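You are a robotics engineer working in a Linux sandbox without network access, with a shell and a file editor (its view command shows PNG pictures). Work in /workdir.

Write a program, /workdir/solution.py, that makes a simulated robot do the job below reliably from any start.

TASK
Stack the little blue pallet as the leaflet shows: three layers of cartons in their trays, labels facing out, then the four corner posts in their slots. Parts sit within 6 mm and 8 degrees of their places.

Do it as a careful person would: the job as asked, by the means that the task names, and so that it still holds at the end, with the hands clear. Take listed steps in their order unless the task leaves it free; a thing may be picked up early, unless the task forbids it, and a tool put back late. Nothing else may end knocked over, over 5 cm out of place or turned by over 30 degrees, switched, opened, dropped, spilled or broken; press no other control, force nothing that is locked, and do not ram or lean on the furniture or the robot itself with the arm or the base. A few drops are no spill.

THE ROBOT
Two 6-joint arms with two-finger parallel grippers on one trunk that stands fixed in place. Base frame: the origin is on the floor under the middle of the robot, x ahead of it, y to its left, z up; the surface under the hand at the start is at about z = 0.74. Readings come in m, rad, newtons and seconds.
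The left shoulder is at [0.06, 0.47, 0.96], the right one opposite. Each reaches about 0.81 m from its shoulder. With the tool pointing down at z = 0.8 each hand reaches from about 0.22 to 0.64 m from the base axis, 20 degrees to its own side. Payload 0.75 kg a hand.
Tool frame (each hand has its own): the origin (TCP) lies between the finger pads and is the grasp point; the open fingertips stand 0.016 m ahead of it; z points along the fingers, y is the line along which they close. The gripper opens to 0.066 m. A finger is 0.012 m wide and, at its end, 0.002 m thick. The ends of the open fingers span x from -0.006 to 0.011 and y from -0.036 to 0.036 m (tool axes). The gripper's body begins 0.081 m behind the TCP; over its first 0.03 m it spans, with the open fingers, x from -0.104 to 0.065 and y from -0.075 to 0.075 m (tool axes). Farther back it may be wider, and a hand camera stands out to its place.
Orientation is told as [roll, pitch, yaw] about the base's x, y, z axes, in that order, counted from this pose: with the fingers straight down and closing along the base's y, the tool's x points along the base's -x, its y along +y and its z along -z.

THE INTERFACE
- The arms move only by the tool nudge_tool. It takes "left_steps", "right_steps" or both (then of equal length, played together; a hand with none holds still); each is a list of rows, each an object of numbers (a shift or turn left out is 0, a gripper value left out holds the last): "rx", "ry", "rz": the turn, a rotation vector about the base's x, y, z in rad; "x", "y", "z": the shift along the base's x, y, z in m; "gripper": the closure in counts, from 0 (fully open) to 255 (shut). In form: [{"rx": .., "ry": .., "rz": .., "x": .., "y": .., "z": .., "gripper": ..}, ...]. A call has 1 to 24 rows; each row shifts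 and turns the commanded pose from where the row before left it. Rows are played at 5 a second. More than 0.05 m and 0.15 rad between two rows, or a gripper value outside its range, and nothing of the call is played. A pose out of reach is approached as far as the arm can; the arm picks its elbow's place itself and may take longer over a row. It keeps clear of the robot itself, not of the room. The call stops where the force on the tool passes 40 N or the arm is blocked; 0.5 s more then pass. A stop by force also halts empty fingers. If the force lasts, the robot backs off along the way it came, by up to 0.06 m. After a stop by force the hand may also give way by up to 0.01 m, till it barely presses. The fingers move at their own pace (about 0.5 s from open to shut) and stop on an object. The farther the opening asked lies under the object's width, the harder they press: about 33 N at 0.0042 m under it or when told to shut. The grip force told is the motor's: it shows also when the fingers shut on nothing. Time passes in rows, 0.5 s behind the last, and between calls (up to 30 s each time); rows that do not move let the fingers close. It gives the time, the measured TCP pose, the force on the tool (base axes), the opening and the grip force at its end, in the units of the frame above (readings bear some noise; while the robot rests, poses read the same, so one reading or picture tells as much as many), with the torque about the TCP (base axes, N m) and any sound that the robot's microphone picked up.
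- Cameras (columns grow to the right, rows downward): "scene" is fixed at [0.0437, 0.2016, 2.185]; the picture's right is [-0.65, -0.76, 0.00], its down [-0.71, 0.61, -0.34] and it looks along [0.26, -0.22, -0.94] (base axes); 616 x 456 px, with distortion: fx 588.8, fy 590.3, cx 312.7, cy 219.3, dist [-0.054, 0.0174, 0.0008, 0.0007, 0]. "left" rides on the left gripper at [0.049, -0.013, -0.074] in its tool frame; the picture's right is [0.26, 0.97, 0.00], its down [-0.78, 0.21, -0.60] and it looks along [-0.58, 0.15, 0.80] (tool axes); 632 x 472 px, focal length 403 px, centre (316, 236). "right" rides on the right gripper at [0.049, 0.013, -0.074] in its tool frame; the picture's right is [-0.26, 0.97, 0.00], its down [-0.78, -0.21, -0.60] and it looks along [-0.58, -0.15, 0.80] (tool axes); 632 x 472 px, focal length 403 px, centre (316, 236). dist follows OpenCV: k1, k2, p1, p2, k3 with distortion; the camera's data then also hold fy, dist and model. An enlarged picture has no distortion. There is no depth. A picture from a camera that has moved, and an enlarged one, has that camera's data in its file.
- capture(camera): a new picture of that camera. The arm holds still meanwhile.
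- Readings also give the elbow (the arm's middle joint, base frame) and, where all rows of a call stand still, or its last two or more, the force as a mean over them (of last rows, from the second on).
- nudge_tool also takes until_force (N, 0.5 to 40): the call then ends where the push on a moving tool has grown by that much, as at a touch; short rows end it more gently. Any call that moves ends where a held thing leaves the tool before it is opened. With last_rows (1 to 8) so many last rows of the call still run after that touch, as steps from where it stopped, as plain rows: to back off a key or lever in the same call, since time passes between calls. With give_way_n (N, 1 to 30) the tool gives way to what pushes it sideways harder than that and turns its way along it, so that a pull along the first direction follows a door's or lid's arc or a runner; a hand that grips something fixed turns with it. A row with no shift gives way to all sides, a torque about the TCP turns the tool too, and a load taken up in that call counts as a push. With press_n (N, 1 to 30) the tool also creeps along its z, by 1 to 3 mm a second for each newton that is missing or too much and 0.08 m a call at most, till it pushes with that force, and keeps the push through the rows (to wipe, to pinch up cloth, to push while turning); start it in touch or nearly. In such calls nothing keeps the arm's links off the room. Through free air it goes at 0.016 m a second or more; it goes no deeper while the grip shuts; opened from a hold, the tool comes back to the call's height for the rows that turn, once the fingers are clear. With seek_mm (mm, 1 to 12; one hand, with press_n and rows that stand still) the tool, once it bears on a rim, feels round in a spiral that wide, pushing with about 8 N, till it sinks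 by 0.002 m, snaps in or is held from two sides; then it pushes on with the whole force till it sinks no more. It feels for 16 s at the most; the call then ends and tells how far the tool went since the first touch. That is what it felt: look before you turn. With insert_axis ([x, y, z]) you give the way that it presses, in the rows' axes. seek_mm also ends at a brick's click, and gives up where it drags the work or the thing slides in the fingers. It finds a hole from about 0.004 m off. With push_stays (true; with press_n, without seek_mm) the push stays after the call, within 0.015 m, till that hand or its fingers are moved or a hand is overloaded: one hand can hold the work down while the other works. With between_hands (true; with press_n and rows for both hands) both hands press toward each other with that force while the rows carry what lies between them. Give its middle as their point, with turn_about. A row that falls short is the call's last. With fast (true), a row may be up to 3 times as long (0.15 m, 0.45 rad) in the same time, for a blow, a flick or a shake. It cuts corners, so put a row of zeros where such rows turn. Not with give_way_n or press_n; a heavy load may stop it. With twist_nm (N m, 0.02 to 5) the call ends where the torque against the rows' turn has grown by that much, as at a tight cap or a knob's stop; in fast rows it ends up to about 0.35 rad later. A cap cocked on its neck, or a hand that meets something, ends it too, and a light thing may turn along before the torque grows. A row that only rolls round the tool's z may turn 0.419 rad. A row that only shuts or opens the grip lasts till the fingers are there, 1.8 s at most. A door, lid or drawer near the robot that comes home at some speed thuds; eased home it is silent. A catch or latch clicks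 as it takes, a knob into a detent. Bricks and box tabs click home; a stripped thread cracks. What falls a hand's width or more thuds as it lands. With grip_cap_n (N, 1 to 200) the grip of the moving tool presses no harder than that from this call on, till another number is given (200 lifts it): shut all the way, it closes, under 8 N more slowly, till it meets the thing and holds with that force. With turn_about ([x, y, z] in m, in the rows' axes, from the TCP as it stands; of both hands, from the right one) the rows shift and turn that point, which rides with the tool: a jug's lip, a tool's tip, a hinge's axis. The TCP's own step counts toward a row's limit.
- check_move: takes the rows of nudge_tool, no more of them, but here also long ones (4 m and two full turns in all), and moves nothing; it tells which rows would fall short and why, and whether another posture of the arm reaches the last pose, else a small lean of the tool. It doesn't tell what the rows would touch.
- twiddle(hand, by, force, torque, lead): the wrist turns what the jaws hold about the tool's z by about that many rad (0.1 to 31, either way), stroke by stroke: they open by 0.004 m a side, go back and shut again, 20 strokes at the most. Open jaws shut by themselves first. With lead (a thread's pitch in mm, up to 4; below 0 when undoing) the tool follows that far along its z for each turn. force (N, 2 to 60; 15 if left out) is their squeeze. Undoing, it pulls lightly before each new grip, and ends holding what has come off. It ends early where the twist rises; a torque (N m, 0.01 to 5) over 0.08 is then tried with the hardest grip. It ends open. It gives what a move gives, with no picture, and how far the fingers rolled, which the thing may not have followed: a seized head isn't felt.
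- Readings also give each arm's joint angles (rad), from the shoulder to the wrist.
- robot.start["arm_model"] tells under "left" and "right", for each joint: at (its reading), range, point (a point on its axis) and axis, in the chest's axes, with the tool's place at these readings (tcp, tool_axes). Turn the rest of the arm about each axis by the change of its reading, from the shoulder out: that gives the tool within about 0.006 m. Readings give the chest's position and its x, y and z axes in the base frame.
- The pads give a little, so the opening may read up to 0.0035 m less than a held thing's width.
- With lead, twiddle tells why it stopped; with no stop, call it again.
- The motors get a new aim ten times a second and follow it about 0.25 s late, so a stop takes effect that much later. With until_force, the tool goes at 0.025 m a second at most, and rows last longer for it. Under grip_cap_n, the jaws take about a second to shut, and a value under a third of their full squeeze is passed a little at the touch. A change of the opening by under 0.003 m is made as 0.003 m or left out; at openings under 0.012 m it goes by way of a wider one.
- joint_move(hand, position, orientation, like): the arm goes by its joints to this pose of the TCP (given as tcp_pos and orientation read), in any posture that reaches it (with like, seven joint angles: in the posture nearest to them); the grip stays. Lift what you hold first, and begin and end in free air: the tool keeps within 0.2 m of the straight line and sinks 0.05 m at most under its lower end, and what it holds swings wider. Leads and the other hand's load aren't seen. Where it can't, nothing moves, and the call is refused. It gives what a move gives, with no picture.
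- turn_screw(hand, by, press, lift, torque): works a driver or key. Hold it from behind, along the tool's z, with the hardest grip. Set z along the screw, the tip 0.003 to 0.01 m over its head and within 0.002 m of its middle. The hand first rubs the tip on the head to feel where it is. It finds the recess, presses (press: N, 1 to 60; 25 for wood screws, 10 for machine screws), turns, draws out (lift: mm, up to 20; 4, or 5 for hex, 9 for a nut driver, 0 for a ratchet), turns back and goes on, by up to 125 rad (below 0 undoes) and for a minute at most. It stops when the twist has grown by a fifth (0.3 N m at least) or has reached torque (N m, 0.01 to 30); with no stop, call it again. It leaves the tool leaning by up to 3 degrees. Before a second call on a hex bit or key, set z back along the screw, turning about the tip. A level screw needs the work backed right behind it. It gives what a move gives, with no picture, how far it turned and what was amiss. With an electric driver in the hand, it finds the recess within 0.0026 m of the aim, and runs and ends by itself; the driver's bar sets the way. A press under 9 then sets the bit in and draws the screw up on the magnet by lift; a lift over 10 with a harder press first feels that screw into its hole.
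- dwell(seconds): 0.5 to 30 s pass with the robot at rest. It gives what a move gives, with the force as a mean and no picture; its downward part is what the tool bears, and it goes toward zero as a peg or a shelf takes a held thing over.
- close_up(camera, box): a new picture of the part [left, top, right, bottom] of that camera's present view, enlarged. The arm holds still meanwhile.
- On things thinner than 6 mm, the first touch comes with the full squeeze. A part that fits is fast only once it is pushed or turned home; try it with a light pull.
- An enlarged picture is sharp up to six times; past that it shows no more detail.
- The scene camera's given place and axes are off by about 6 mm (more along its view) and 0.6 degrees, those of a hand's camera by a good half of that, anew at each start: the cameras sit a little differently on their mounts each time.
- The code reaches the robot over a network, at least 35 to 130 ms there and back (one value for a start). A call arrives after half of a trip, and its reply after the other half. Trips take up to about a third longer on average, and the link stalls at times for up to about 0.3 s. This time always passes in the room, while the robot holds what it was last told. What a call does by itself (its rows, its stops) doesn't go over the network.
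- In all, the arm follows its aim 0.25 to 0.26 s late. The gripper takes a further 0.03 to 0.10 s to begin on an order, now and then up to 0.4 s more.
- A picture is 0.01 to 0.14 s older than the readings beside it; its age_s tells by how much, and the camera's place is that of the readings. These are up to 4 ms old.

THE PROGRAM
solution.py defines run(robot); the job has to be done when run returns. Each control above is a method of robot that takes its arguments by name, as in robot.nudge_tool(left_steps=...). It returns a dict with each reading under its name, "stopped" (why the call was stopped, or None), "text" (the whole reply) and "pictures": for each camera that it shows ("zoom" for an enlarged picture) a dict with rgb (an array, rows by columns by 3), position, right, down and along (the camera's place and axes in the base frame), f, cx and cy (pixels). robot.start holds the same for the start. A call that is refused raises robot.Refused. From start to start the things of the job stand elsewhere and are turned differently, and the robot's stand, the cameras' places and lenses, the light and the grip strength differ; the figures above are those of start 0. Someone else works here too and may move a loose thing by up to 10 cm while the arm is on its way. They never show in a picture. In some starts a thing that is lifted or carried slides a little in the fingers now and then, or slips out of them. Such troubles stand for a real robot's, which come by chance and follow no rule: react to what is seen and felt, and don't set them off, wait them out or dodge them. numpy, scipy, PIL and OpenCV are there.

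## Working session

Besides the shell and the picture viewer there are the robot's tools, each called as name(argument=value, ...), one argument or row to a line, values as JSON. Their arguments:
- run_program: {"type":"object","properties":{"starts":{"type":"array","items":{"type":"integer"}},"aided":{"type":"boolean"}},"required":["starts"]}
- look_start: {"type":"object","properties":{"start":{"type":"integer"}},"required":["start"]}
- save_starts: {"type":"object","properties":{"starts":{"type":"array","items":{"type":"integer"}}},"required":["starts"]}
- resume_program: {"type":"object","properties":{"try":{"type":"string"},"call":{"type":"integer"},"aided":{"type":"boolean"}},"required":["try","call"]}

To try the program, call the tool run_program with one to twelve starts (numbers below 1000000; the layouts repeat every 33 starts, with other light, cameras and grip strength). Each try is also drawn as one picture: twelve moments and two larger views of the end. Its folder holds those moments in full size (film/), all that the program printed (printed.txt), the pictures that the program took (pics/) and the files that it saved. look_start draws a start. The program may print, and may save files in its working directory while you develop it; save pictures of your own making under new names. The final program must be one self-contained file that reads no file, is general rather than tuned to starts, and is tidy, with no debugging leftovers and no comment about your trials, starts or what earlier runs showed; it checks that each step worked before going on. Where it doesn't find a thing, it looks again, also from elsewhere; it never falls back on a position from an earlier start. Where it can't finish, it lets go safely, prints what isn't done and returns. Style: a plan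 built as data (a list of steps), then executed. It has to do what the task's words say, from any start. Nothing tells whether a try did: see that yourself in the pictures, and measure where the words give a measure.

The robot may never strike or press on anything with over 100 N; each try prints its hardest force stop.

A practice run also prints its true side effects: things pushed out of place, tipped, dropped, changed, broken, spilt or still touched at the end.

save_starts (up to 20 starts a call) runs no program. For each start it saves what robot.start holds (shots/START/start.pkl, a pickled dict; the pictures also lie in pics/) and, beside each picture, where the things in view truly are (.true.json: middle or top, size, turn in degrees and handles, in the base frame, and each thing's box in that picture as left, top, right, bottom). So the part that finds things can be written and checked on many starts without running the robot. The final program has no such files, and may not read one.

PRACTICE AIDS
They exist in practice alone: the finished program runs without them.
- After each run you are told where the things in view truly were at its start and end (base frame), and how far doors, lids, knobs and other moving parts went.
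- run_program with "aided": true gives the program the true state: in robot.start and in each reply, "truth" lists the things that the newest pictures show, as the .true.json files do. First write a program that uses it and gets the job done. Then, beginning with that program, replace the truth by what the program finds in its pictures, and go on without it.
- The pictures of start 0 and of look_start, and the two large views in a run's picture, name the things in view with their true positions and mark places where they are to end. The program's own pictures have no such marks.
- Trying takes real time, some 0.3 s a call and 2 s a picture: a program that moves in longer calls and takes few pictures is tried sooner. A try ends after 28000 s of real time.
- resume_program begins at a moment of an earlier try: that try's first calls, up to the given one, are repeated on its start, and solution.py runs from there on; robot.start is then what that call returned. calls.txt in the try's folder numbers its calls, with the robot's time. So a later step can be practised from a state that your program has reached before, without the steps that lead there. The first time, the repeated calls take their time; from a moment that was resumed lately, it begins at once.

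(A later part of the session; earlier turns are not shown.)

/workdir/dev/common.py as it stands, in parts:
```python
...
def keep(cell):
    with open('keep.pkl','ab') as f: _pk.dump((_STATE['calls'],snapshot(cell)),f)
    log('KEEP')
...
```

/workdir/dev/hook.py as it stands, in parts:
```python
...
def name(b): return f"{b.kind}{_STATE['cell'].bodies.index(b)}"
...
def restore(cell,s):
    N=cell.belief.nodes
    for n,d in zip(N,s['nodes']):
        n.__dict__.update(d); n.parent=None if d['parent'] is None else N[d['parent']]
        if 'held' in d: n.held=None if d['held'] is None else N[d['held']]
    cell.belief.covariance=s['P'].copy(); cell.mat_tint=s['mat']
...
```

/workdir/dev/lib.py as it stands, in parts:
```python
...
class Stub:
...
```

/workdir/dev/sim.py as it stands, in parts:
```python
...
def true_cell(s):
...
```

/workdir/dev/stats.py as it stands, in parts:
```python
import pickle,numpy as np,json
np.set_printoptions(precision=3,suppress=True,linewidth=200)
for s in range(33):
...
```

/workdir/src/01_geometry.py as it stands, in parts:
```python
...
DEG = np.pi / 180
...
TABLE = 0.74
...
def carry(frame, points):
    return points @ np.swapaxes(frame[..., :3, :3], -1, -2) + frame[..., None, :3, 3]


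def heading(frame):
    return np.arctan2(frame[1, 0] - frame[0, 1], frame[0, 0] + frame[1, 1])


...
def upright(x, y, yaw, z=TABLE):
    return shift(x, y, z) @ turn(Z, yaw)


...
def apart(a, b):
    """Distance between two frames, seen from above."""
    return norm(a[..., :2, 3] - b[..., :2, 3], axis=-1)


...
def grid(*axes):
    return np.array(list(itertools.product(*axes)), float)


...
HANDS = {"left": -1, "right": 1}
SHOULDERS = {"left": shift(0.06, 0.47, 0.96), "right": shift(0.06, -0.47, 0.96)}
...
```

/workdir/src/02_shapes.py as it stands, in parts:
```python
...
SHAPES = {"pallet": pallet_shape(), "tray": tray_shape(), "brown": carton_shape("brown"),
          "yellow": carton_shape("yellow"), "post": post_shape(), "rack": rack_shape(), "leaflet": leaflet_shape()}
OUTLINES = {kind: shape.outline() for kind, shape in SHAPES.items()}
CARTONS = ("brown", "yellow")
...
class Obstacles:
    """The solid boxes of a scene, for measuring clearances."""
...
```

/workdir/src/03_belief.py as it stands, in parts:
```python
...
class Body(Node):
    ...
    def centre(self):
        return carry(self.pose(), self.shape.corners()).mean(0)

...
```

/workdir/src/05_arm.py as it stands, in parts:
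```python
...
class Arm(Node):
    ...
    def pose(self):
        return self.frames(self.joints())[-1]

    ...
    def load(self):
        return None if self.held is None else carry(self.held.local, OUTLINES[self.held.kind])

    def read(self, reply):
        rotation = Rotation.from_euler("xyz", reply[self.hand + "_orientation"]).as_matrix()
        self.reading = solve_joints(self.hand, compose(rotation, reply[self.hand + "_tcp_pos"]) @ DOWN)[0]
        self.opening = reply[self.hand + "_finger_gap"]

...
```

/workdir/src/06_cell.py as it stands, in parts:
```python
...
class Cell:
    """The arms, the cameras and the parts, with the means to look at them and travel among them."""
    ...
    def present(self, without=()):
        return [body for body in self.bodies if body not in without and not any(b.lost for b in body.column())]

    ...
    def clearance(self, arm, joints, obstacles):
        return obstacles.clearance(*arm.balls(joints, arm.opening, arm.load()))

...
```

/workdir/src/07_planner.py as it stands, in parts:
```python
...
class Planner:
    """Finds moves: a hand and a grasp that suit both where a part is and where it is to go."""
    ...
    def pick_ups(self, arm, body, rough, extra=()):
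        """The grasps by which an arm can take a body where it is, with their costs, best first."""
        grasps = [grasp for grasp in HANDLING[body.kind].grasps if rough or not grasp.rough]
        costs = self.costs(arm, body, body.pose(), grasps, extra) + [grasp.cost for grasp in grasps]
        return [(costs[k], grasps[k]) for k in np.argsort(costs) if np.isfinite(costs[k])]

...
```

```bash
cd /workdir && cat src/09_job.py dev/hook.py dev/common.py dev/full.py dev/show.sh dev/lib.py dev/sim.py dev/build.py
```

```text
# ---------------------------------------------------------------- the job

Slot = namedtuple("Slot", "kind pose under")
Step = namedtuple("Step", "name action slot")
LAYERS = (("brown", 1), ("yellow", -1), ("brown", 1))
ATTEMPTS = 8


def poses_for(body, slot):
    """The ways in which a body may sit in a slot; a carton has its label on the slot's +y side."""
    quarters = range(4) if body.kind == "tray" else [2 * (body.kind in CARTONS and body.label < 0)]
    return [slot.pose @ turn(Z, k * QUARTER) for k in quarters]


def misfit(body, slot):
    """How far a stacked body's middle is from its place, and by what angle it is turned."""
    middle = shift(*body.shape.corners().mean(0))
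    twists = [twist_of(inverse(pose @ middle) @ body.seat() @ middle) for pose in poses_for(body, slot)]
    return min(((norm(twist[:3]), norm(twist[3:])) for twist in twists), key=lambda pair: pair[1])


def fits(body, slot, leeway):
    """Whether a body sits well: neatly with no leeway, just within the job's measure with a leeway of 1."""
    distance, angle = misfit(body, slot)
    overhang = np.abs(carry(body.seat(), foot(body))[:, :2]).max() - body.shape.high[:, X].max()
    return (distance < (3.6 + 2 * leeway) * MM and angle < (4 + 3.5 * leeway) * DEG
            and (body.kind != "tray" or overhang < (1.1 + 2.9 * leeway) * MM))


class Job:
    """The steps of the plan. Each one looks at the state of things first, so it can be begun again."""

    def __init__(self, robot, slots):
        self.cell, self.slots = Cell(robot), slots
        self.planner = Planner(self.cell)
        self.handler = Handler(self.cell, self.planner)
        self.calibrated, self.home, self.placings = [], None, {id(slot): 0 for slot in slots}

    def take_stock(self):
        cell = self.cell
        cell.survey_from_above()
        for arm in 2 * list(cell.arms.values()):
            if arm not in self.calibrated:
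                self.calibrated += [arm] * cell.calibrate(arm)
            if arm not in self.calibrated:
                cell.sweep()
        cell.sweep()
        if cell.pallet.lost or len(self.calibrated) < len(cell.arms):
            raise Setback("the pallet is not to be seen")
        self.home = cell.pallet.pose()

    def account_for_all(self):
        self.cell.glance()
        if any(not body.searched for body in self.cell.missing()):
            self.cell.search()
        if self.cell.pallet.lost:
            self.cell.pallet.searched = False
            raise Setback("the pallet is not to be seen")

    def set_aside(self, moves):
        move = first_move(moves)
        self.handler.pick(move.arm, move.body, move.grasp)
        self.handler.set_down(move.arm, move.target)

    def fetch_pallet(self):
        cell, planner = self.cell, self.planner
        self.account_for_all()
        planner.choose_way()
        for _ in range(10):
            blockers = planner.blockers(planner.way)
            if not blockers:
                break
            self.set_aside(planner.stop_over(body) for body in blockers)
            self.account_for_all()
        if planner.blockers(planner.way) != []:
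            raise Setback("the pallet's way is not clear")
        for goal in (planner.way[len(planner.way) // 2 - 1], planner.way[-1]):
            for _ in range(4):
                if apart(cell.pallet.pose(), goal) > 0.014:
                    self.handler.drag_pallet(goal)
        if apart(cell.pallet.pose(), planner.way[-1]) > 0.025:
            raise Setback("the pallet does not come")
        planner.way = []

    def occupant(self, slot):
        near = [body for body in self.cell.load() if body.kind == slot.kind and misfit(body, slot)[0] < 0.025]
        return near[0] if near else None

    def holds(self, slot, leeway=1.0):
        return slot is None or self.occupant(slot) is not None and fits(self.occupant(slot), slot, leeway)

    def in_the_way(self, slot):
        """What has to come off the pallet before a slot can be worked on, from the top down."""
        seated = [self.occupant(other) for other in self.slots]
        return [body for body in self.cell.load() if body not in seated
                or "post" not in (body.kind, slot.kind) and body.seat()[Z, 3] > slot.pose[Z, 3] + 1.5 * MM
                and body is not self.occupant(slot)]

    def fill(self, slot):
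        """Gets a part of the right kind into a slot, by way of the table if no single move does it."""
        cell, planner = self.cell, self.planner
        for _ in range(20):
            if self.holds(slot, min(self.placings[id(slot)] / 8, 1)) or not self.holds(slot.under):
                return
            self.account_for_all()
            if self.in_the_way(slot):
                self.set_aside([planner.stop_over(self.in_the_way(slot)[0])])
                continue
            loose = [body for body in cell.present(cell.load()) if body.kind == slot.kind]
            loose.sort(key=lambda body: apart(body.pose(), cell.pallet.pose()))
            choice = [self.occupant(slot)] if self.occupant(slot) else loose
            targets = {body: [cell.pallet.pose() @ pose for pose in poses_for(body, slot)] for body in choice}
            moves = [planner.direct(body, targets[body]) for body in choice]
            move = cheapest([m._replace(cost=m.cost + 12 * apart(m.body.pose(), cell.pallet.pose())) for m in moves if m])
            if move is None:
                self.set_aside(planner.stop_over(body, targets[body]) for body in choice)
            elif slot.kind in CARTONS and abs(move.body.label) < LABEL_SURE:
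                if not cell.read_label(move.body):
                    self.set_aside([planner.stop_over(move.body)])
            else:
                self.place(move, slot)
        raise Setback(f"no {slot.kind} stays in its place")

    def place(self, move, slot):
        cell, handler = self.cell, self.handler
        seat = inverse(cell.pallet.pose()) @ move.target
        support = cell.pallet if slot.under is None else self.occupant(slot.under)
        put = {"tray": handler.stack_tray, "post": handler.insert_post}.get(slot.kind, handler.stack_carton)
        handler.pick(move.arm, move.body, move.grasp)
        put(move.arm, support, seat)
        self.placings[id(slot)] += 1
        cell.survey_stack(move.arm)

    def recover(self):
        """Gets the hands empty and up after a setback, and sees whether the stack has suffered."""
        cell = self.cell
        for arm in cell.arms.values():
            if arm.held is not None and not grips(arm, arm.held):
                cell.lose(arm.held)
                arm.held = None
            if arm.held is None and arm.opening < 0.055:
                arm.grip(min(arm.opening + 0.014, WIDE_OPEN))
            if cell.clearance(arm, arm.joints(), cell.obstacles()) < 0.015:
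                arm.rise(0.035)
            if arm.held is not None:
                self.handler.set_down(arm, first_move([self.planner.stop_over(arm.held, holder=arm)]).target)
        if cell.load():
            cell.survey_stack(self.planner.builder)

    def stand_clear(self):
        for arm in self.cell.arms.values():
            self.cell.park(arm)

    def withdraw(self):
        """Ends safely when the job cannot be finished."""
        for arm in self.cell.arms.values():
            if arm.held is not None:
                self.handler.let_go(arm)
        self.stand_clear()


def make_plan():
    plan = [Step("find the parts", Job.take_stock, None), Step("draw the pallet within reach", Job.fetch_pallet, None)]
    tray = None
    for layer, (colour, mirror) in enumerate(LAYERS):
        floor = (DECK + layer * (TRAY_FLOOR + CARTON_HEIGHT)) * MM
        tray = Slot("tray", shift(z=floor), tray)
        plan.append(Step(f"tray {layer + 1}", Job.fill, tray))
        for k in range(4):
            pose = turn(Z, -mirror * k * QUARTER) @ shift(mirror * 23 * MM, 43 * MM, floor + TRAY_FLOOR * MM)
            plan.append(Step(f"carton {k + 1} of layer {layer + 1}", Job.fill, Slot(colour, pose, tray)))
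    for corner in range(4):
        plan.append(Step(f"post {corner + 1}", Job.fill, Slot("post", post_seat(corner, 76, SLOT_FLOOR), None)))
    return plan + [Step("stand clear", Job.stand_clear, None)]


def carry_out(job, step):
    trouble = None
    for _ in range(ATTEMPTS):
        try:
            if trouble is not None:
                job.recover()
            return step.action(job, *[step.slot] * (step.slot is not None))
        except (Setback, job.cell.robot.Refused, np.linalg.LinAlgError) as setback:
            trouble = setback
    raise GiveUp(trouble)


def run(robot):
    plan = make_plan()
    job, done = Job(robot, [step.slot for step in plan if step.slot]), 0
    try:
        for _ in range(3 * len(plan)):
            carry_out(job, plan[done])
            done = next((k for k in range(done + 1) if not job.holds(plan[k].slot)), done + 1)
            if done == len(plan):
                print("The pallet is stacked.")
                return
        raise GiveUp("the stack keeps shifting")
    except GiveUp as reason:
        print(f"Stopped because {reason}. Not done: {', '.join(step.name for step in plan[done:])}.")
    with contextlib.suppress(Setback, robot.Refused):
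        job.withdraw()

# ======== development hook (never in the final program)
import threading as _th, os as _os, sys as _sys, faulthandler as _fh, pickle as _pk, time as _time, types as _types, zlib as _zl, traceback as _tb
np.set_printoptions(precision=2,suppress=True,linewidth=220)
def _dog(seconds):
    def bite():
        log('WATCHDOG'); 
        try: _fh.dump_traceback(file=_LOG)
        except Exception: pass
        print('WATCHDOG',flush=True); _os._exit(3)
    t=_th.Timer(seconds,bite); t.daemon=True; t.start()
_LOG=None; _STATE=dict(clock=0,calls=0,pics=0,truth=None,cell=None,view=None,draw=None)
def log(*a):
    if _LOG: print('%6.1f c%d'%(_STATE['clock'],_STATE['calls']),*a,file=_LOG,flush=True)
    else: print(*a)
def name(b): return f"{b.kind}{_STATE['cell'].bodies.index(b)}"
def mmdeg(T): return twist_of(T)/doubt(1,1,1,1)
class _Robot:
    def __init__(s,r): s._r=r; s.start=r.start; s.Refused=r.Refused
    def __getattr__(s,k):
        f=getattr(s._r,k)
        def call(**kw):
            r=f(**kw); _STATE['calls']+=1; _STATE['clock']=r.get('clock',_STATE['clock'])
            if r.get('truth'): _STATE['truth']=r['truth']
            if r.get('stopped'): log('STOPPED',r['stopped'],r['text'][:500])
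            elif 'sound' in r.get('text','') or 'thud' in r.get('text',''): log('SOUND',r['text'][-300:])
            for p in r.get('pictures',{}).values(): _STATE['pic']=p
            _STATE['reply']=r
            return r
        return call
def snapshot(cell):
    idx={id(n):i for i,n in enumerate(cell.belief.nodes)}; out=[]
    for n in cell.belief.nodes:
        d={k:v for k,v in n.__dict__.items() if k not in('belief','robot','mount','camera','parent','held')}
        d['parent']=idx.get(id(n.parent)); 
        if isinstance(n,Arm): d['held']=idx.get(id(n.held))
        out.append(d)
    return dict(nodes=out,P=cell.belief.covariance.astype(np.float64),mat=cell.mat_tint,clock=_STATE['clock'],calls=_STATE['calls'])
def restore(cell,s):
    N=cell.belief.nodes
    for n,d in zip(N,s['nodes']):
        n.__dict__.update(d); n.parent=None if d['parent'] is None else N[d['parent']]
        if 'held' in d: n.held=None if d['held'] is None else N[d['held']]
    cell.belief.covariance=s['P'].copy(); cell.mat_tint=s['mat']
def _flush():
    v=_STATE['view']
    if v is not None and v._n:
        cv2.imwrite('v%03d.jpg'%v._n,v._im,[1,80]); _STATE['view']=None
def _install(files=True):
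    ci=Cell.__init__
    def init(s,robot): ci(s,robot); _STATE['cell']=s
    Cell.__init__=init
    vc=View.classify
    def classify(v,mat):
        vc(v,mat)
        if files: _flush()
        _STATE['pics']+=1; v._n=_STATE['pics']; _STATE['view']=v
        im=v.rgb[:,:,::-1].copy(); im[v.hidden>0]=(im[v.hidden>0]*.7+[60,0,0]).astype(np.uint8); v._im=cv2.resize(im,None,fx=1.5,fy=1.5,interpolation=cv2.INTER_CUBIC)
        c=_STATE['cell']; cam=c.belief.nodes.index(v.camera)
        log('VIEW',v._n,'cam',{3:'left',7:'right'}.get(cam,'scene'))
        if files:
            p={k:x for k,x in _STATE['pic'].items() if k!='rgb'}; p['png']=cv2.imencode('.png',v.rgb)[1]
            with open('snaps.pkl','ab') as f: _pk.dump((v._n,_zl.compress(_pk.dumps(dict(s=snapshot(c),cam=cam,pic=p,hidden=v.hidden,mat=mat,truth=_STATE['truth'])),1)),f)
    View.classify=classify
    cm=Cell.match
    def match(s,view,body,guess=None,max_reach=60):
        m=cm(s,view,body,guess,max_reach)
        if m is not None and hasattr(view,'_im'):
            ok=convincing(m,0 if isinstance(body.parent,Arm) else .2); S=view.edge_samples(body.shape,m.pose,s.scene([body]))
            if S is not None:
                for p in view.project(carry(m.pose,S.points))[0]: cv2.circle(view._im,tuple(np.round((p*1.5+.25)*8).astype(int).tolist()),9,(0,255,0) if ok else (0,0,255),-1,shift=3)
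            log('   ',name(body).ljust(9),'ok' if ok else 'NO','sh %.2f su %.2f L %3d chi %4.1f'%(m.share,m.support,m.length/MM,m.surprise),mmdeg(inverse(body.pose())@m.pose))
        elif max_reach==60: log('   ',name(body),'no match')
        return m
    Cell.match=match
    si=Setback.__init__
    def sinit(s,*a): si(s,*a); log('SETBACK',*a); _STATE['sb']=_STATE.get('sb',0)+1
    Setback.__init__=sinit
def report(cell):
    tr=_STATE['truth'] or []
    for b in cell.bodies:
        s=''
        if tr and not b.lost and b.kind not in('post','rack','leaflet'):
            t=min(tr,key=lambda t:norm(b.centre()-t['centre'])); s=f"err {(b.centre()-t['centre'])/MM} yaw {wrap(heading(b.pose())/DEG-t['yaw'],360/b.shape.symmetry):.1f}"
            if b.kind in CARTONS: s+=' label %.1f %s'%(b.label,'ok' if b.label*np.cos(heading(b.pose())-t['yaw']*DEG)<0 else 'WRONG' if b.label else '?')
        log(name(b).ljust(9),'LOST' if b.lost else '',b.centre()*1000,'%.1f'%(heading(b.pose())/DEG),s)
    for a in cell.arms.values():
        P=cell.belief.covariance
        log(a.hand,'off',a.offsets/DEG,'base',mmdeg(inverse(SHOULDERS[a.hand])@a.parent.local),'mount',mmdeg(inverse(camera_mount(a.hand))@a.mount.local),'lag',a.extra_lag.ravel()/DEG)
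def devrun(robot,body,seconds):
    global _LOG
    _LOG=open('log.txt','w'); _dog(seconds); _install(); _STATE['truth']=robot.start.get('truth'); t=_time.time()
    try: body(_Robot(robot))
    except Exception: log(_tb.format_exc()); print(_tb.format_exc()[-600:])
    _flush()
    if _STATE['cell']: report(_STATE['cell'])
    print('real %.0f s, cpu %.0f s, %d pictures'%(_time.time()-t,_time.process_time(),_STATE['pics']))
def truth_of(b):
    tr=_STATE['truth']; t=min(tr,key=lambda t:norm(b.centre()-t['centre'])); return t['centre'],t['yaw'],t['tilt']
def keep(cell):
    with open('keep.pkl','ab') as f: _pk.dump((_STATE['calls'],snapshot(cell)),f)
    log('KEEP')
def stock(robot):
    cell=Cell(robot); cell.survey_from_above()
    for arm in cell.arms.values(): cell.calibrate(arm)
    cell.sweep()
    return cell
def prepare(robot):
    cell=stock(robot)
    P=Planner(cell); H=Handler(cell,P); P.choose_way(); log('way',P.way[3][:2,3],P.way[-1][:2,3])
    for _ in range(6):
        B=P.blockers(P.way)
        if not B: break
        m=cheapest([P.stop_over(b) for b in B[:3]]); log('MOVE',m.arm.hand,name(m.body),m.cost,m.target[:2,3])
        H.pick(m.arm,m.body,m.grasp); H.set_down(m.arm,m.target)
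    for goal in (P.way[3],P.way[-1]):
        for _ in range(3):
            if apart(cell.pallet.pose(),goal)<.012: break
            H.drag_pallet(goal); log('dragged',cell.pallet.centre(),heading(cell.pallet.pose())/DEG)
    P.way=[]
    return cell,P,H
def zoom(arm,point,fn,half=60):
    v=_STATE['view']; p=v.project(point[None])[0][0]; p=np.clip(p,[half,half*.75],[632-half,472-half*.75])
    im=arm.robot.close_up(camera=arm.hand,box=[int(p[0]-half),int(p[1]-half*.75),int(p[0]+half),int(p[1]+half*.75)])['pictures']['zoom']['rgb']; cv2.imwrite(fn,im[:,:,::-1])
_run=run
def _wrap(cls,fn,before=None,after=None):
    f=getattr(cls,fn)
    def g(s,*a,**k):
        if before: before(s,*a,**k)
        r=f(s,*a,**k)
        if after: after(s,r,*a,**k)
        return r
    setattr(cls,fn,g)
def _gd(g): return 'tilt %.0f %s'%(lean(g.tool@DOWN)/DEG,'ROUGH' if g.rough else '')
_wrap(Handler,'pick',lambda s,arm,b,g:log('PICK',arm.hand,name(b),np.round(b.centre()[:2],2),_gd(g)),lambda s,r,arm,b,g:log('  gap %.1f'%(arm.opening/MM)))
_wrap(Handler,'set_down',lambda s,arm,t:log('SETDOWN',np.round(t[:2,3],2)))
_wrap(Handler,'sink',None,lambda s,r,arm,t,*a:log('    sink %.1f'%(r/MM),(s.offsets(arm,t).mean(0)@t[:3,:2])/MM))
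_wrap(Cell,'survey_stack',None,lambda s,r,arm:log('  stack',*['%s%s'%(name(b),np.round([b.seat()[0,3]/MM,b.seat()[1,3]/MM,wrap(heading(b.seat()),QUARTER)/DEG],1)) for b in s.top_layer()]))
_wrap(Cell,'lose',lambda s,b:log('LOSE',name(b)))
_wrap(Handler,'release',lambda s,arm,p,t:_STATE.update(b=arm.held),lambda s,r,arm,p,t:log('  released',name(_STATE['b']),mmdeg(inverse(p.pose()@_STATE.get('pl',np.eye(4)) if 0 else t)@_STATE['b'].pose())))
_wrap(Handler,'drag_pallet',None,lambda s,r,g:log('DRAGGED',s.cell.pallet.centre()[:2]*1000,g[:2,3]*1000))
_wrap(Cell,'search',lambda s:log('SEARCH',[name(b) for b in s.missing()]),lambda s,r:log('SEARCHED',[name(b) for b in s.missing()]))
_wrap(Cell,'adopt',None,lambda s,r,v,b,g:log('ADOPT',name(b),r,g[:2,3]) if _STATE['pics']>8 else 0)
_co=carry_out
def _keep(job):
    with open('keep.pkl','ab') as f: _pk.dump((_STATE['calls'],_zl.compress(_pk.dumps(dict(s=snapshot(job.cell),home=job.home,step=_STATE['step'])),1)),f)
def carry_out(job,step):
    _STATE['job']=job; _STATE['step']=step.name; _keep(job); log('STEP',step.name); _co(job,step)
def _summary():
    job=_STATE['job']; out=[]
    for sl in job.slots:
        b=job.occupant(sl)
        out.append('-' if b is None else '%s%.1f'%(b.kind[0],misfit(b,sl)[0]/MM))
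    print(' '.join(out),'| setbacks',_STATE.get('sb',0)); log('SUMMARY',*out)
def body(robot):
    try: _run(robot)
    finally: _summary()
def run(robot): devrun(robot,body,2700)
#!/bin/bash
# show.sh run start [from to]: the main events of a log
awk -v a=${3:-0} -v b=${4:-99999} '$1>=a && $1<=b' /workdir/runs/$1_start$2/log.txt | grep -v -E '^ *[0-9.]+ c[0-9]+     |VIEW|  gap|^ *[0-9.]+ c[0-9]+ (pallet0|leaflet1|rack2|tray[0-9]|yellow[0-9]|brown[0-9]+|post[0-9]+|left|right) ' | cut -c1-${W:-120}
import glob,pickle,json,os,zlib,sys,time
os.environ['OMP_NUM_THREADS']='1'
for _f in sorted(glob.glob('/workdir/src/*.py')): exec(compile(open(_f).read(),_f,'exec'))
exec(open('/workdir/dev/hook.py').read())
class Stub:
    class Refused(Exception): pass
    def __init__(s,start): s.start=pickle.load(open(f'/workdir/shots/{start%33}/start.pkl','rb'))
def layout(s):
    th={}
    for c in ['scene','left','right']:
        for t in json.load(open(f'/workdir/shots/{s}/pics/000_{c}.true.json'))['things']: th[(t['name'],tuple(t['centre']))]=t
    return list(th.values())
def snaps(run):
    out={}
    with open(glob.glob(f'/workdir/runs/{run}/snaps.pkl')[0],'rb') as f:
        for _ in range(5000):
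            try: n,z=pickle.load(f); out[n]=z
            except Exception: break
    return out
def load_view(cell,z,state=True):
    d=pickle.loads(zlib.decompress(z))
    if state: restore(cell,d['s'])
    p=d['pic']; p['rgb']=cv2.imdecode(p['png'],1); v=View(p,cell.belief.nodes[d['cam']]); v.hidden=d['hidden']; _STATE['truth']=d['truth']; v.classify(d['mat']); return v,d
def undistorted(p):
    K=np.array([[p['f'],0,p['cx']-.5],[0,p['fy'],p['cy']-.5],[0,0,1]]); K2=K.copy(); K2[1,1]=p['f']
    return dict(p,rgb=cv2.undistort(p['rgb'],K,np.array(p['dist'],float),None,K2))
# offline: plan a whole job on true layouts, without the robot
exec(open('/workdir/dev/lib.py').read())
racks=pickle.load(open('/workdir/tmp/racks.pkl','rb'))
def true_cell(s):
    cell=Cell(Stub(s)); _STATE['cell']=cell
    L={}
    for t in layout(s): L[(t['name'],round(t['centre'][0],2),round(t['centre'][1],2))]=t
    v=View(undistorted(cell.scene_picture),cell.overhead); v.classify(v.mat_tint())
    C=[t for t in L.values() if 'carton' in t['name']]
    ys=[]
    for t in C:
        P=carry(upright(*t['centre'][:2],t['yaw']*DEG),grid((-30,0,30),(-15,15),(40,))*MM); tt=np.median(v.lookup(v.tints,v.project(P)[0]),0); ys.append(tt[1] if tt[1]>.25 else .5+(t['centre'][1]<-.3)*.2)
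    yel=set(np.argsort([t['centre'][1] for t in C])[:4])
    for t in L.values():
        kind='pallet' if 'pallet' in t['name'] else 'tray' if 'tray' in t['name'] else 'yellow' if C.index(t) in yel else 'brown'
        b=[b for b in cell.missing() if b.kind==kind]
        if not b: print('extra',t); continue
        b=b[0]; b.lost=False; b.local=upright(*t['centre'][:2],t['yaw']*DEG); b.label=-3
    for b,k in((cell.rack,'rack'),(cell.leaflet,'leaflet')):
        b.local=flattened(racks[s][k]); b.lost=False
    return cell
def tag(m): 
    g=m.grasp; return f"{m.arm.hand[0]}{name(m.body)[0]}{name(m.body)[-2:].lstrip('wny')}({m.cost:.0f}{'R' if g.rough else ''})"
if __name__=='__main__':
  for s in eval(sys.argv[1]):
    t0=time.time(); cell=true_cell(s); P=Planner(cell); P.choose_way(); out=[f'{s}: lost{len(cell.missing())} {P.way[-1][:2,3]}']; n=0
    for _ in range(12):
        B=P.blockers(P.way)
        if not B: break
        m=cheapest([P.stop_over(b) for b in B[:3]])
        if m is None: out.append('STUCK'); break
        out.append(tag(m)); m.body.local=m.target; n+=1
    cell.pallet.local=P.way[-1]; P.way=[]; out.append('|')
    for kind,local in [(k,l) for layer,c in enumerate(('brown','yellow','brown')) for k,l in [('tray',shift(z=(30+42*layer)*MM))]+[(c,turn(Z,q*QUARTER*(1 if c=='brown' else -1))@shift((23 if c=='brown' else -23)*MM,43*MM,(32+42*layer)*MM)) for q in(0,3,2,1)]]+[('post',post_seat(k,76,8)) for k in range(4)]:
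        T=cell.pallet.pose()@local
        tg=lambda b:[T@turn(Z,k*QUARTER) for k in range(4)] if kind=='tray' else [T] if kind=='post' else [T@turn(Z,np.pi)]
        for _ in range(4):
            B=sorted([b for b in cell.present() if b.kind==kind and b.parent is not cell.pallet],key=lambda b:apart(b.pose(),cell.pallet.pose()))
            M=[P.direct(b,tg(b)) for b in B]; m=cheapest([m._replace(cost=m.cost+8*apart(m.body.pose(),cell.pallet.pose())) for m in M if m])
            n+=1
            if m: out.append(tag(m)); m.body.parent=cell.pallet; m.body.local=inverse(cell.pallet.pose())@m.target; break
            m=cheapest([P.stop_over(b,tg(b)) for b in B[:2]]) if kind!='post' else None
            if m is None: out.append('STUCK'+kind); break
            out.append('~'+tag(m)); m.body.local=m.target
        else: out.append('LOOP'+kind)
    print(' '.join(out),'n',n,'t%.0f'%(time.time()-t0),flush=True)
import sys,glob
src=''.join(open(f).read() for f in sorted(glob.glob('/workdir/src/*.py')))
if sys.argv[1]!='final':
    src+=open('/workdir/dev/hook.py').read()+open('/workdir/dev/common.py').read()+open('/workdir/dev/'+sys.argv[1]+'.py').read()
compile(src,'solution.py','exec'); open('/workdir/solution.py','w').write(src); print(len(src.splitlines()),'lines')
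```

View /workdir/start0/pics/000_scene.png

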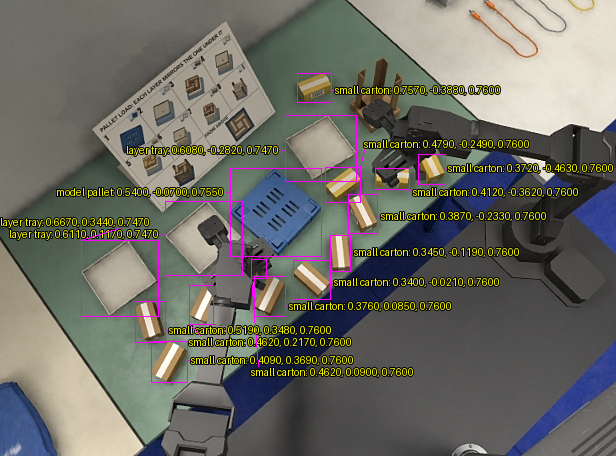

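```bash
cd /workdir; cat > tmp/far.py <<'E'
exec(open('/workdir/dev/sim.py').read().split("if __name__")[0])
for s in range(33):
    cell=true_cell(s); P=Planner(cell); out=[]
    for b in cell.present():
        if b.kind in CARTONS+('tray',):
            n=[len(P.pick_ups(a,b,True)) for a in cell.arms.values()]
            d=min(apart(b.pose(),SHOULDERS[h]) for h in HANDS)
            if sum(n)<6: out.append(f"{name(b)} {np.round(b.centre()[:2],3)} yaw {heading(b.pose())/DEG:.0f} d {d:.3f} n {n}")
    print(s,'rack',np.round(cell.rack.centre()[:2],2),'pal',np.round(cell.pallet.centre()[:2],2),'leaf',np.round(cell.leaflet.pose()[:2,3],2),out,flush=True)
E
sed -i 's/precision=2/precision=3/' dev/hook.py; python tmp/far.py; sed -i 's/precision=3/precision=2/' dev/hook.py
```

```text
0 rack [ 0.63 -0.51] pal [ 0.54 -0.07] leaf [ 0.76 -0.05] ['yellow6 [ 0.757 -0.388] yaw -106 d 0.702 n [0, 0]']
1 rack [ 0.55 -0.42] pal [ 0.52 -0.07] leaf [ 0.69 -0.05] []
2 rack [ 0.61 -0.36] pal [ 0.46 -0.02] leaf [-0.02  0.  ] ['brown16 [ 0.623 -0.024] yaw 122 d 0.718 n [0, 0]']
3 rack [ 0.55 -0.34] pal [0.47 0.02] leaf [0.71 0.03] ['yellow6 [ 0.663 -0.339] yaw -170 d 0.617 n [0, 1]']
4 rack [ 0.54 -0.3 ] pal [0.5  0.08] leaf [0.71 0.01] ['brown10 [0.639 0.051] yaw 85 d 0.715 n [0, 0]']
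5 rack [ 0.63 -0.4 ] pal [ 0.56 -0.01] leaf [0.75 0.1 ] []
6 rack [ 0.61 -0.34] pal [0.58 0.02] leaf [0.74 0.08] ['yellow8 [ 0.76  -0.233] yaw -116 d 0.739 n [0, 0]']
7 rack [ 0.62 -0.4 ] pal [ 0.51 -0.02] leaf [ 0.72 -0.08] []
8 rack [ 0.53 -0.4 ] pal [ 0.56 -0.02] leaf [0.72 0.01] []
9 rack [ 0.52 -0.47] pal [ 0.57 -0.09] leaf [ 0.75 -0.11] []
10 rack [ 0.51 -0.41] pal [ 0.52 -0.01] leaf [ 0.72 -0.12] []
11 rack [ 0.55 -0.36] pal [ 0.49 -0.01] leaf [ 0.71 -0.  ] ['yellow9 [ 0.686 -0.316] yaw -151 d 0.645 n [0, 3]']
12 rack [ 0.61 -0.42] pal [ 0.58 -0.05] leaf [ 0.76 -0.05] []
13 rack [ 0.6  -0.32] pal [0.58 0.03] leaf [0.72 0.04] []
14 rack [ 0.56 -0.38] pal [ 0.52 -0.02] leaf [0.72 0.04] []
15 rack [ 0.7  -0.34] pal [0.59 0.03] leaf [0.76 0.04] []
16 rack [ 0.52 -0.37] pal [ 0.55 -0.01] leaf [0.71 0.03] []
17 rack [ 0.56 -0.34] pal [0.55 0.07] leaf [0.69 0.07] []
18 rack [ 0.55 -0.3 ] pal [0.52 0.08] leaf [0.71 0.02] ['yellow6 [ 0.716 -0.306] yaw 106 d 0.676 n [0, 1]']
19 rack [ 0.6  -0.46] pal [ 0.6 -0.1] leaf [ 0.77 -0.05] []
20 rack [ 0.45 -0.38] pal [ 0.51 -0.02] leaf [0.69 0.03] []
21 rack [ 0.59 -0.36] pal [0.51 0.04] leaf [0.74 0.1 ] ['brown10 [0.661 0.064] yaw 96 d 0.725 n [2, 0]']
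22 rack [ 0.54 -0.47] pal [ 0.5  -0.11] leaf [ 0.72 -0.05] []
23 rack [ 0.55 -0.27] pal [0.55 0.08] leaf [0.7  0.04] []
24 rack [ 0.55 -0.38] pal [ 0.56 -0.02] leaf [ 0.7  -0.02] []
25 rack [ 0.54 -0.42] pal [ 0.52 -0.02] leaf [0.68 0.11] []
26 rack [ 0.56 -0.35] pal [0.55 0.04] leaf [0.69 0.03] []
27 rack [ 0.65 -0.38] pal [ 0.58 -0.03] leaf [0.72 0.04] []
28 rack [ 0.61 -0.41] pal [ 0.58 -0.08] leaf [ 0.74 -0.13] ['yellow7 [ 0.773 -0.504] yaw 0 d 0.714 n [0, 5]']
29 rack [ 0.6  -0.36] pal [ 0.52 -0.02] leaf [ 0.68 -0.03] []
30 rack [ 0.55 -0.29] pal [0.49 0.08] leaf [-0.  0.] []
31 rack [ 0.62 -0.29] pal [0.49 0.09] leaf [0.73 0.15] []
32 rack [ 0.63 -0.32] pal [0.57 0.04] leaf [0.77 0.1 ] []
```

```bash
cd /workdir && grep -n -A12 "STOPPED" runs/017_start9/log.txt | cut -c1-620 | head -40; echo; W=150 dev/show.sh 017 9 | sed -n 1,200p | tail -n +20 | head -90
```

```text
728: 357.7 c172 STOPPED stopped in row 6 (right hand): the force on the tool passed its limit at 40 N (the readings are from after the stop); the commanded pose is now the measured one clock: 357.7
729-left_tcp_pos: [0.272, 0.6461, 1.0764]
730-left_orientation: [0.068, 0.004, 0.642]
731-left_force: [1.2, 0.3, 1.3]
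732-left_wrist_torque: [-0.08, 0.1, 0.02]
733-left_finger_gap: 0.066
734-left_grip_force: 0.0
735-left_joint angles: [-0.644, -0.274, 0.0, 1.808, -0.068, 1.611, -0.005]
736-left_elbow: [0.0408, 0.4559, 1.265]
737-right_tcp_pos: [0.3514, -0.3336, 0.7886]
738-right_orientation: [-0.052, 0.043, -1.643]
739-right_force: [-2.5, -0.7, 1.4]
740-right_wrist_torque: [-0.08, -0.21, 0.03]

 369.7 c176 SETDOWN [ 0.36 -0.33]
 374.9 c178 ADOPT brown17 False [ 0.37 -0.38]
 387.4 c186   released brown10 [ 4.36  1.58  0.06 -0.01  0.05 -1.4 ]
 387.4 c187 PICK right brown11 [ 0.43 -0.02] tilt 0 
 401.2 c192 LOSE brown11
 401.2 c192 SETBACK the brown is not where it should be
 401.2 c193 ADOPT brown11 True [ 0.34 -0.04]
 401.2 c193 PICK right brown11 [ 0.34 -0.04] tilt 0 
 416.9 c201 SETDOWN [ 0.33 -0.  ]
 426.7 c204 ADOPT brown17 False [0.27 0.  ]
 426.7 c204 ADOPT brown17 False [0.31 0.  ]
 426.7 c204 ADOPT brown17 False [0.35 0.01]
 436.6 c211   released brown11 [ 0.62 -0.84  0.04 -0.01 -0.    0.34]
 436.6 c212 PICK right tray4 [ 0.59 -0.3 ] tilt 0 
 453.7 c220 SETDOWN [ 0.61 -0.33]
 464.0 c228   released tray4 [-1.57 -0.21 -0.17 -0.04  0.14 -0.13]
 481.0 c236 DRAGGED [ 420.15 -169.06] [ 410. -160.]
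 481.0 c236 STEP tray 1
 481.0 c237 PICK right tray4 [ 0.6  -0.33] tilt 0 
 514.0 c256   released tray4 [-2.76  2.86 -0.01  0.12 -0.12 90.53]
 521.0 c260   stack tray4[3.  2.8 0.6]
 521.0 c261 PICK right tray4 [ 0.42 -0.17] tilt 0 
 549.5 c278   released tray4 [  0.13  -0.88  -0.    -0.1   -0.18 -89.98]
 553.2 c280 ADOPT brown17 False [0.33 0.06]
 553.2 c280   stack tray4[ 1.   0.3 -0.1]
 553.2 c280 STEP carton 1 of layer 1
 553.2 c281 PICK right brown10 [ 0.36 -0.33] tilt 0 
 576.6 c294 ADOPT brown17 False [ 0.48 -0.12]
 587.8 c302   released brown10 [ 2.29  0.51  0.12  0.11 -0.3  -0.02]
 591.5 c304 ADOPT brown17 False [ 0.47 -0.11]
 591.5 c304   stack tray4[1.2 0.8 0.1] brown10[26.3 44.2  0. ]
 591.5 c304 STEP carton 2 of layer 1
 591.5 c305 PICK right brown11 [ 0.33 -0.01] tilt 0 
 617.6 c318 ADOPT brown17 False [ 0.47 -0.09]
 625.2 c324 ADOPT brown17 False [ 0.47 -0.08]
 644.5 c337 ADOPT brown17 False [ 0.47 -0.1 ]
 644.5 c337   released brown11 [ 0.63  1.2   0.03 -0.28 -0.04  0.66]
 647.2 c339 ADOPT brown17 False [ 0.46 -0.11]
 650.5 c341 ADOPT brown17 False [ 0.44 -0.1 ]
 650.5 c341   stack tray4[3.4 4.4 0.7] brown11[ 42.6 -17.9   1.2] brown10[27.4 50.   0.1]
 650.5 c341 STEP tray 1
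 650.5 c342 PICK right brown11 [ 0.46 -0.19] tilt 0 
 656.6 c344 ADOPT brown17 False [ 0.47 -0.1 ]
 665.5 c349 SETDOWN [ 0.58 -0.3 ]
 670.2 c351 ADOPT brown17 False [ 0.59 -0.32]
 670.2 c351 ADOPT brown17 False [ 0.62 -0.34]
 682.4 c359   released brown11 [ 2.09  3.95  0.01  0.01 -0.01  0.24]
 682.4 c360 PICK right brown10 [ 0.46 -0.12] tilt 0 
 694.3 c365 SETDOWN [ 0.36 -0.33]
 698.6 c367 ADOPT brown17 False [ 0.36 -0.32]
 698.6 c367 ADOPT brown17 False [ 0.36 -0.28]
 707.6 c373   released brown10 [ 0.85  1.75  0.03  0.01 -0.01  0.75]
 707.6 c374 PICK right tray4 [ 0.43 -0.16] tilt 0 
 747.2 c398   released tray4 [ 1.23 -1.16 -0.02  0.02 -0.16  0.15]
 751.0 c400   stack tray4[ 0.9 -1.2 -0. ]
 751.0 c400 STEP carton 1 of layer 1
 751.0 c401 PICK right brown10 [ 0.35 -0.33] tilt 0 
 780.1 c413 ADOPT brown17 False [ 0.48 -0.12]
 794.0 c423   released brown10 [ 0.71  0.09  0.11  0.02 -0.15 -0.08]
 797.8 c425 ADOPT brown17 False [ 0.5  -0.12]
 797.8 c425   stack tray4[ 2.  -1.   0.2] brown10[24.7 41.9 -0. ]
 797.8 c425 STEP carton 2 of layer 1
 797.8 c426 PICK right brown11 [ 0.58 -0.3 ] tilt 0 
 824.3 c439 ADOPT brown17 False [ 0.47 -0.09]
 837.3 c448 ADOPT brown17 False [ 0.46 -0.1 ]
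 837.3 c448   released brown11 [ 0.73 -0.53  0.09 -0.26  0.05  0.1 ]
 839.9 c450 ADOPT brown17 False [ 0.47 -0.11]
 839.9 c450   stack tray4[ 3.3 -1.2  2.1] brown10[23.7 44.7  2.1] brown11[ 45.8 -22.5   0.3]
 839.9 c450 STEP tray 1
 839.9 c451 PICK right brown10 [ 0.45 -0.13] tilt 0 
 857.7 c459 SETDOWN [ 0.33 -0.  ]
 864.8 c462 ADOPT brown17 False [ 0.33 -0.01]
 874.9 c469   released brown10 [-1.47 -2.4   0.1  -0.01  0.02  0.34]
 874.9 c470 PICK right brown11 [ 0.46 -0.2 ] tilt 0 
 887.8 c476 SETBACK the fingers do not get round the brown
 891.7 c479   stack tray4[ 3.6 -0.9  2.2] brown11[ 45.9 -22.3   0.2]
 891.7 c480 PICK right brown11 [ 0.46 -0.2 ] tilt 0 
 911.6 c489 SETDOWN [ 0.58 -0.3 ]
 915.7 c491 ADOPT brown17 False [ 0.6  -0.31]
 915.7 c491 ADOPT brown17 False [ 0.64 -0.31]
 924.1 c497   released brown11 [-1.09 -2.    0.   -0.    0.01  0.09]
 924.1 c498 PICK right tray4 [ 0.42 -0.17] tilt 0 
 958.9 c518   released tray4 [-1.32 -0.05  0.01  0.12 -0.14 90.17]
 962.1 c520   stack tray4[0.  1.6 0. ]
 962.1 c520 STEP carton 1 of layer 1
 962.1 c521 PICK right brown10 [ 0.33 -0.  ] tilt 0 
 987.9 c532 ADOPT brown17 False [ 0.74 -0.2 ]
 987.9 c532 ADOPT brown17 False [ 0.82 -0.21]
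 992.2 c535 ADOPT brown17 False [ 0.52 -0.14]
1002.1 c542   released brown10 [-1.8   1.48  0.11  0.06 -0.13  0.18]
```

```bash
cd /workdir && tail -32 runs/017_start4/log.txt | cut -c1-200; cat > tmp/w4.py <<'E'
exec(open('/workdir/dev/lib.py').read())
def keeps(run):
    out=[]
    with open(f'/workdir/runs/{run}/keep.pkl','rb') as f:
        for _ in range(500):
            try: c,z=pickle.load(f); out.append((c,pickle.loads(zlib.decompress(z))))
            except Exception: break
    return out
K=keeps('017_start4'); cell=Cell(Stub(4)); _STATE['cell']=cell; restore(cell,K[-1][1]['s'])
P=Planner(cell); start=cell.pallet.pose(); yaw=heading(start)
for x,y in grid(np.arange(0.35,0.45,0.02),np.arange(-0.16,-0.03,0.02)):
    g=upright(x,y,yaw); G=Obstacles([(SHAPES['pallet'],g)],table=False)
    pts=carry(cell.rack.pose(),OUTLINES['rack'])*[1,1,0]+[0,0,TABLE+.01]
    print('%.2f %.2f r %.3f rack %.3f front %.3f'%(x,y,apart(g,SHOULDERS['right']),G.clearance(pts,limit=.2),carry(g,OUTLINES['pallet'])[:,0].min()))
E
python tmp/w4.py
```

```text
  74.9 c32     brown12   ok sh 0.90 su 0.89 L 506 chi  0.1 [-0.    0.04 -0.02 -0.02 -0.   -0.  ]
  74.9 c32     tray4     ok sh 0.99 su 0.96 L 1127 chi  0.0 [-0.02 -0.01 -0.01 -0.01 -0.02  0.01]
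  74.9 c32     brown17   ok sh 0.96 su 0.80 L 546 chi  0.4 [ 0.04 -0.12 -0.08  0.03  0.   -0.  ]
  74.9 c32     rack2     ok sh 0.93 su 0.90 L 500 chi  0.3 [-0.1  -0.06 -0.01  0.02 -0.02 -0.  ]
  74.9 c32     tray5     ok sh 0.87 su 0.71 L 987 chi  0.0 [ 0.03 -0.05 -0.    0.    0.   -0.01]
  74.9 c32     yellow6   ok sh 0.92 su 0.86 L 674 chi  0.2 [-0.06  0.01 -0.07  0.01 -0.04 -0.03]
  74.9 c32     yellow7   ok sh 0.91 su 0.79 L 536 chi  0.1 [-0.02 -0.05 -0.05  0.02 -0.01 -0.03]
  85.0 c34 SUMMARY - - - - - - - - - - - - - - - - - - -
  85.0 c34 pallet0    [506.05  78.44 754.74] 90.1 
  85.0 c34 leaflet1   [790.78  11.83 871.31] -2.4 
  85.0 c34 rack2      [ 542.24 -298.61  754.83] -4.8 
  85.0 c34 tray3      [544.19 284.02 746.74] 5.3 
  85.0 c34 tray4      [ 584.77 -132.03  746.37] 25.7 
  85.0 c34 tray5      [542.66 548.56 746.7 ] 36.2 
  85.0 c34 yellow6    [ 530.26 -437.6   759.6 ] -2.5 
  85.0 c34 yellow7    [ 700.36 -330.28  759.62] -43.2 
  85.0 c34 yellow8    [ 321.28 -389.3   759.97] -29.1 
  85.0 c34 yellow9    [389.32 -85.03 759.94] -21.8 
  85.0 c34 brown10    [309.71 358.04 760.19] 64.0 
  85.0 c34 brown11    [334.49  61.69 759.91] 59.1 
  85.0 c34 brown12    [640.11  52.65 759.65] 84.7 
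  85.0 c34 brown13    [421.5  340.55 760.12] -85.5 
  85.0 c34 brown14    [372.86 173.32 760.05] -73.2 
  85.0 c34 brown15    [339.31 490.25 760.12] -65.5 
  85.0 c34 brown16    [ 350.16 -206.78  759.98] -41.3 
  85.0 c34 brown17    [661.89 301.81 759.87] -85.1 
  85.0 c34 post18     [ 574.54 -271.54  832.12] -4.4 
  85.0 c34 post19     [ 515.54 -266.82  832.38] 85.0 
  85.0 c34 post20     [ 510.74 -326.06  832.57] 175.1 
  85.0 c34 post21     [ 569.83 -330.51  832.89] -94.7 
  85.0 c34 left off [ 0.95  0.02 -0.46 -3.85 -0.66 -6.22] base [-3.74 -3.22  1.25  0.31  0.3  -0.01] mount [ 3.71 -2.6  -2.92  0.27  0.08  0.3 ] lag [-0.01  0.03 -0.19 -0.08  0.04 -0.09 -0.04 -0.03 -0
  85.0 c34 right off [ 0.54  0.9  -0.14 -1.71 -0.88 -2.15] base [-1.42  2.51  2.02 -0.12 -0.5   0.01] mount [-0.57  0.38  2.25  0.16  0.23  0.08] lag [ 0.09  0.08  0.   -0.1   0.   -0.   -0.09 -0.12 -
0.35 -0.16 r 0.424 rack 0.062 front 0.266
0.35 -0.14 r 0.439 rack 0.066 front 0.266
0.35 -0.12 r 0.455 rack 0.075 front 0.266
0.35 -0.10 r 0.470 rack 0.087 front 0.266
0.35 -0.08 r 0.486 rack 0.102 front 0.266
0.35 -0.06 r 0.502 rack 0.119 front 0.266
0.35 -0.04 r 0.519 rack 0.136 front 0.266
0.37 -0.16 r 0.438 rack 0.042 front 0.286
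0.37 -0.14 r 0.453 rack 0.047 front 0.286
0.37 -0.12 r 0.468 rack 0.059 front 0.286
0.37 -0.10 r 0.483 rack 0.074 front 0.286
0.37 -0.08 r 0.498 rack 0.091 front 0.286
0.37 -0.06 r 0.514 rack 0.110 front 0.286
0.37 -0.04 r 0.530 rack 0.128 front 0.286
0.39 -0.16 r 0.453 rack 0.022 front 0.306
0.39 -0.14 r 0.467 rack 0.031 front 0.306
0.39 -0.12 r 0.481 rack 0.047 front 0.306
0.39 -0.10 r 0.496 rack 0.065 front 0.306
0.39 -0.08 r 0.511 rack 0.084 front 0.306
0.39 -0.06 r 0.526 rack 0.103 front 0.306
0.39 -0.04 r 0.542 rack 0.123 front 0.306
0.41 -0.16 r 0.468 rack 0.003 front 0.326
0.41 -0.14 r 0.481 rack 0.021 front 0.326
0.41 -0.12 r 0.495 rack 0.041 front 0.326
0.41 -0.10 r 0.509 rack 0.061 front 0.326
0.41 -0.08 r 0.524 rack 0.081 front 0.326
0.41 -0.06 r 0.539 rack 0.101 front 0.326
0.41 -0.04 r 0.554 rack 0.121 front 0.326
0.43 -0.16 r 0.483 rack 0.001 front 0.346
0.43 -0.14 r 0.496 rack 0.021 front 0.346
0.43 -0.12 r 0.509 rack 0.041 front 0.346
0.43 -0.10 r 0.523 rack 0.061 front 0.346
0.43 -0.08 r 0.538 rack 0.081 front 0.346
0.43 -0.06 r 0.552 rack 0.101 front 0.346
0.43 -0.04 r 0.567 rack 0.121 front 0.346
0.45 -0.16 r 0.498 rack 0.001 front 0.366
0.45 -0.14 r 0.511 rack 0.021 front 0.366
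0.45 -0.12 r 0.524 rack 0.041 front 0.366
0.45 -0.10 r 0.538 rack 0.061 front 0.366
0.45 -0.08 r 0.552 rack 0.081 front 0.366
0.45 -0.06 r 0.566 rack 0.101 front 0.366
0.45 -0.04 r 0.581 rack 0.121 front 0.366
```

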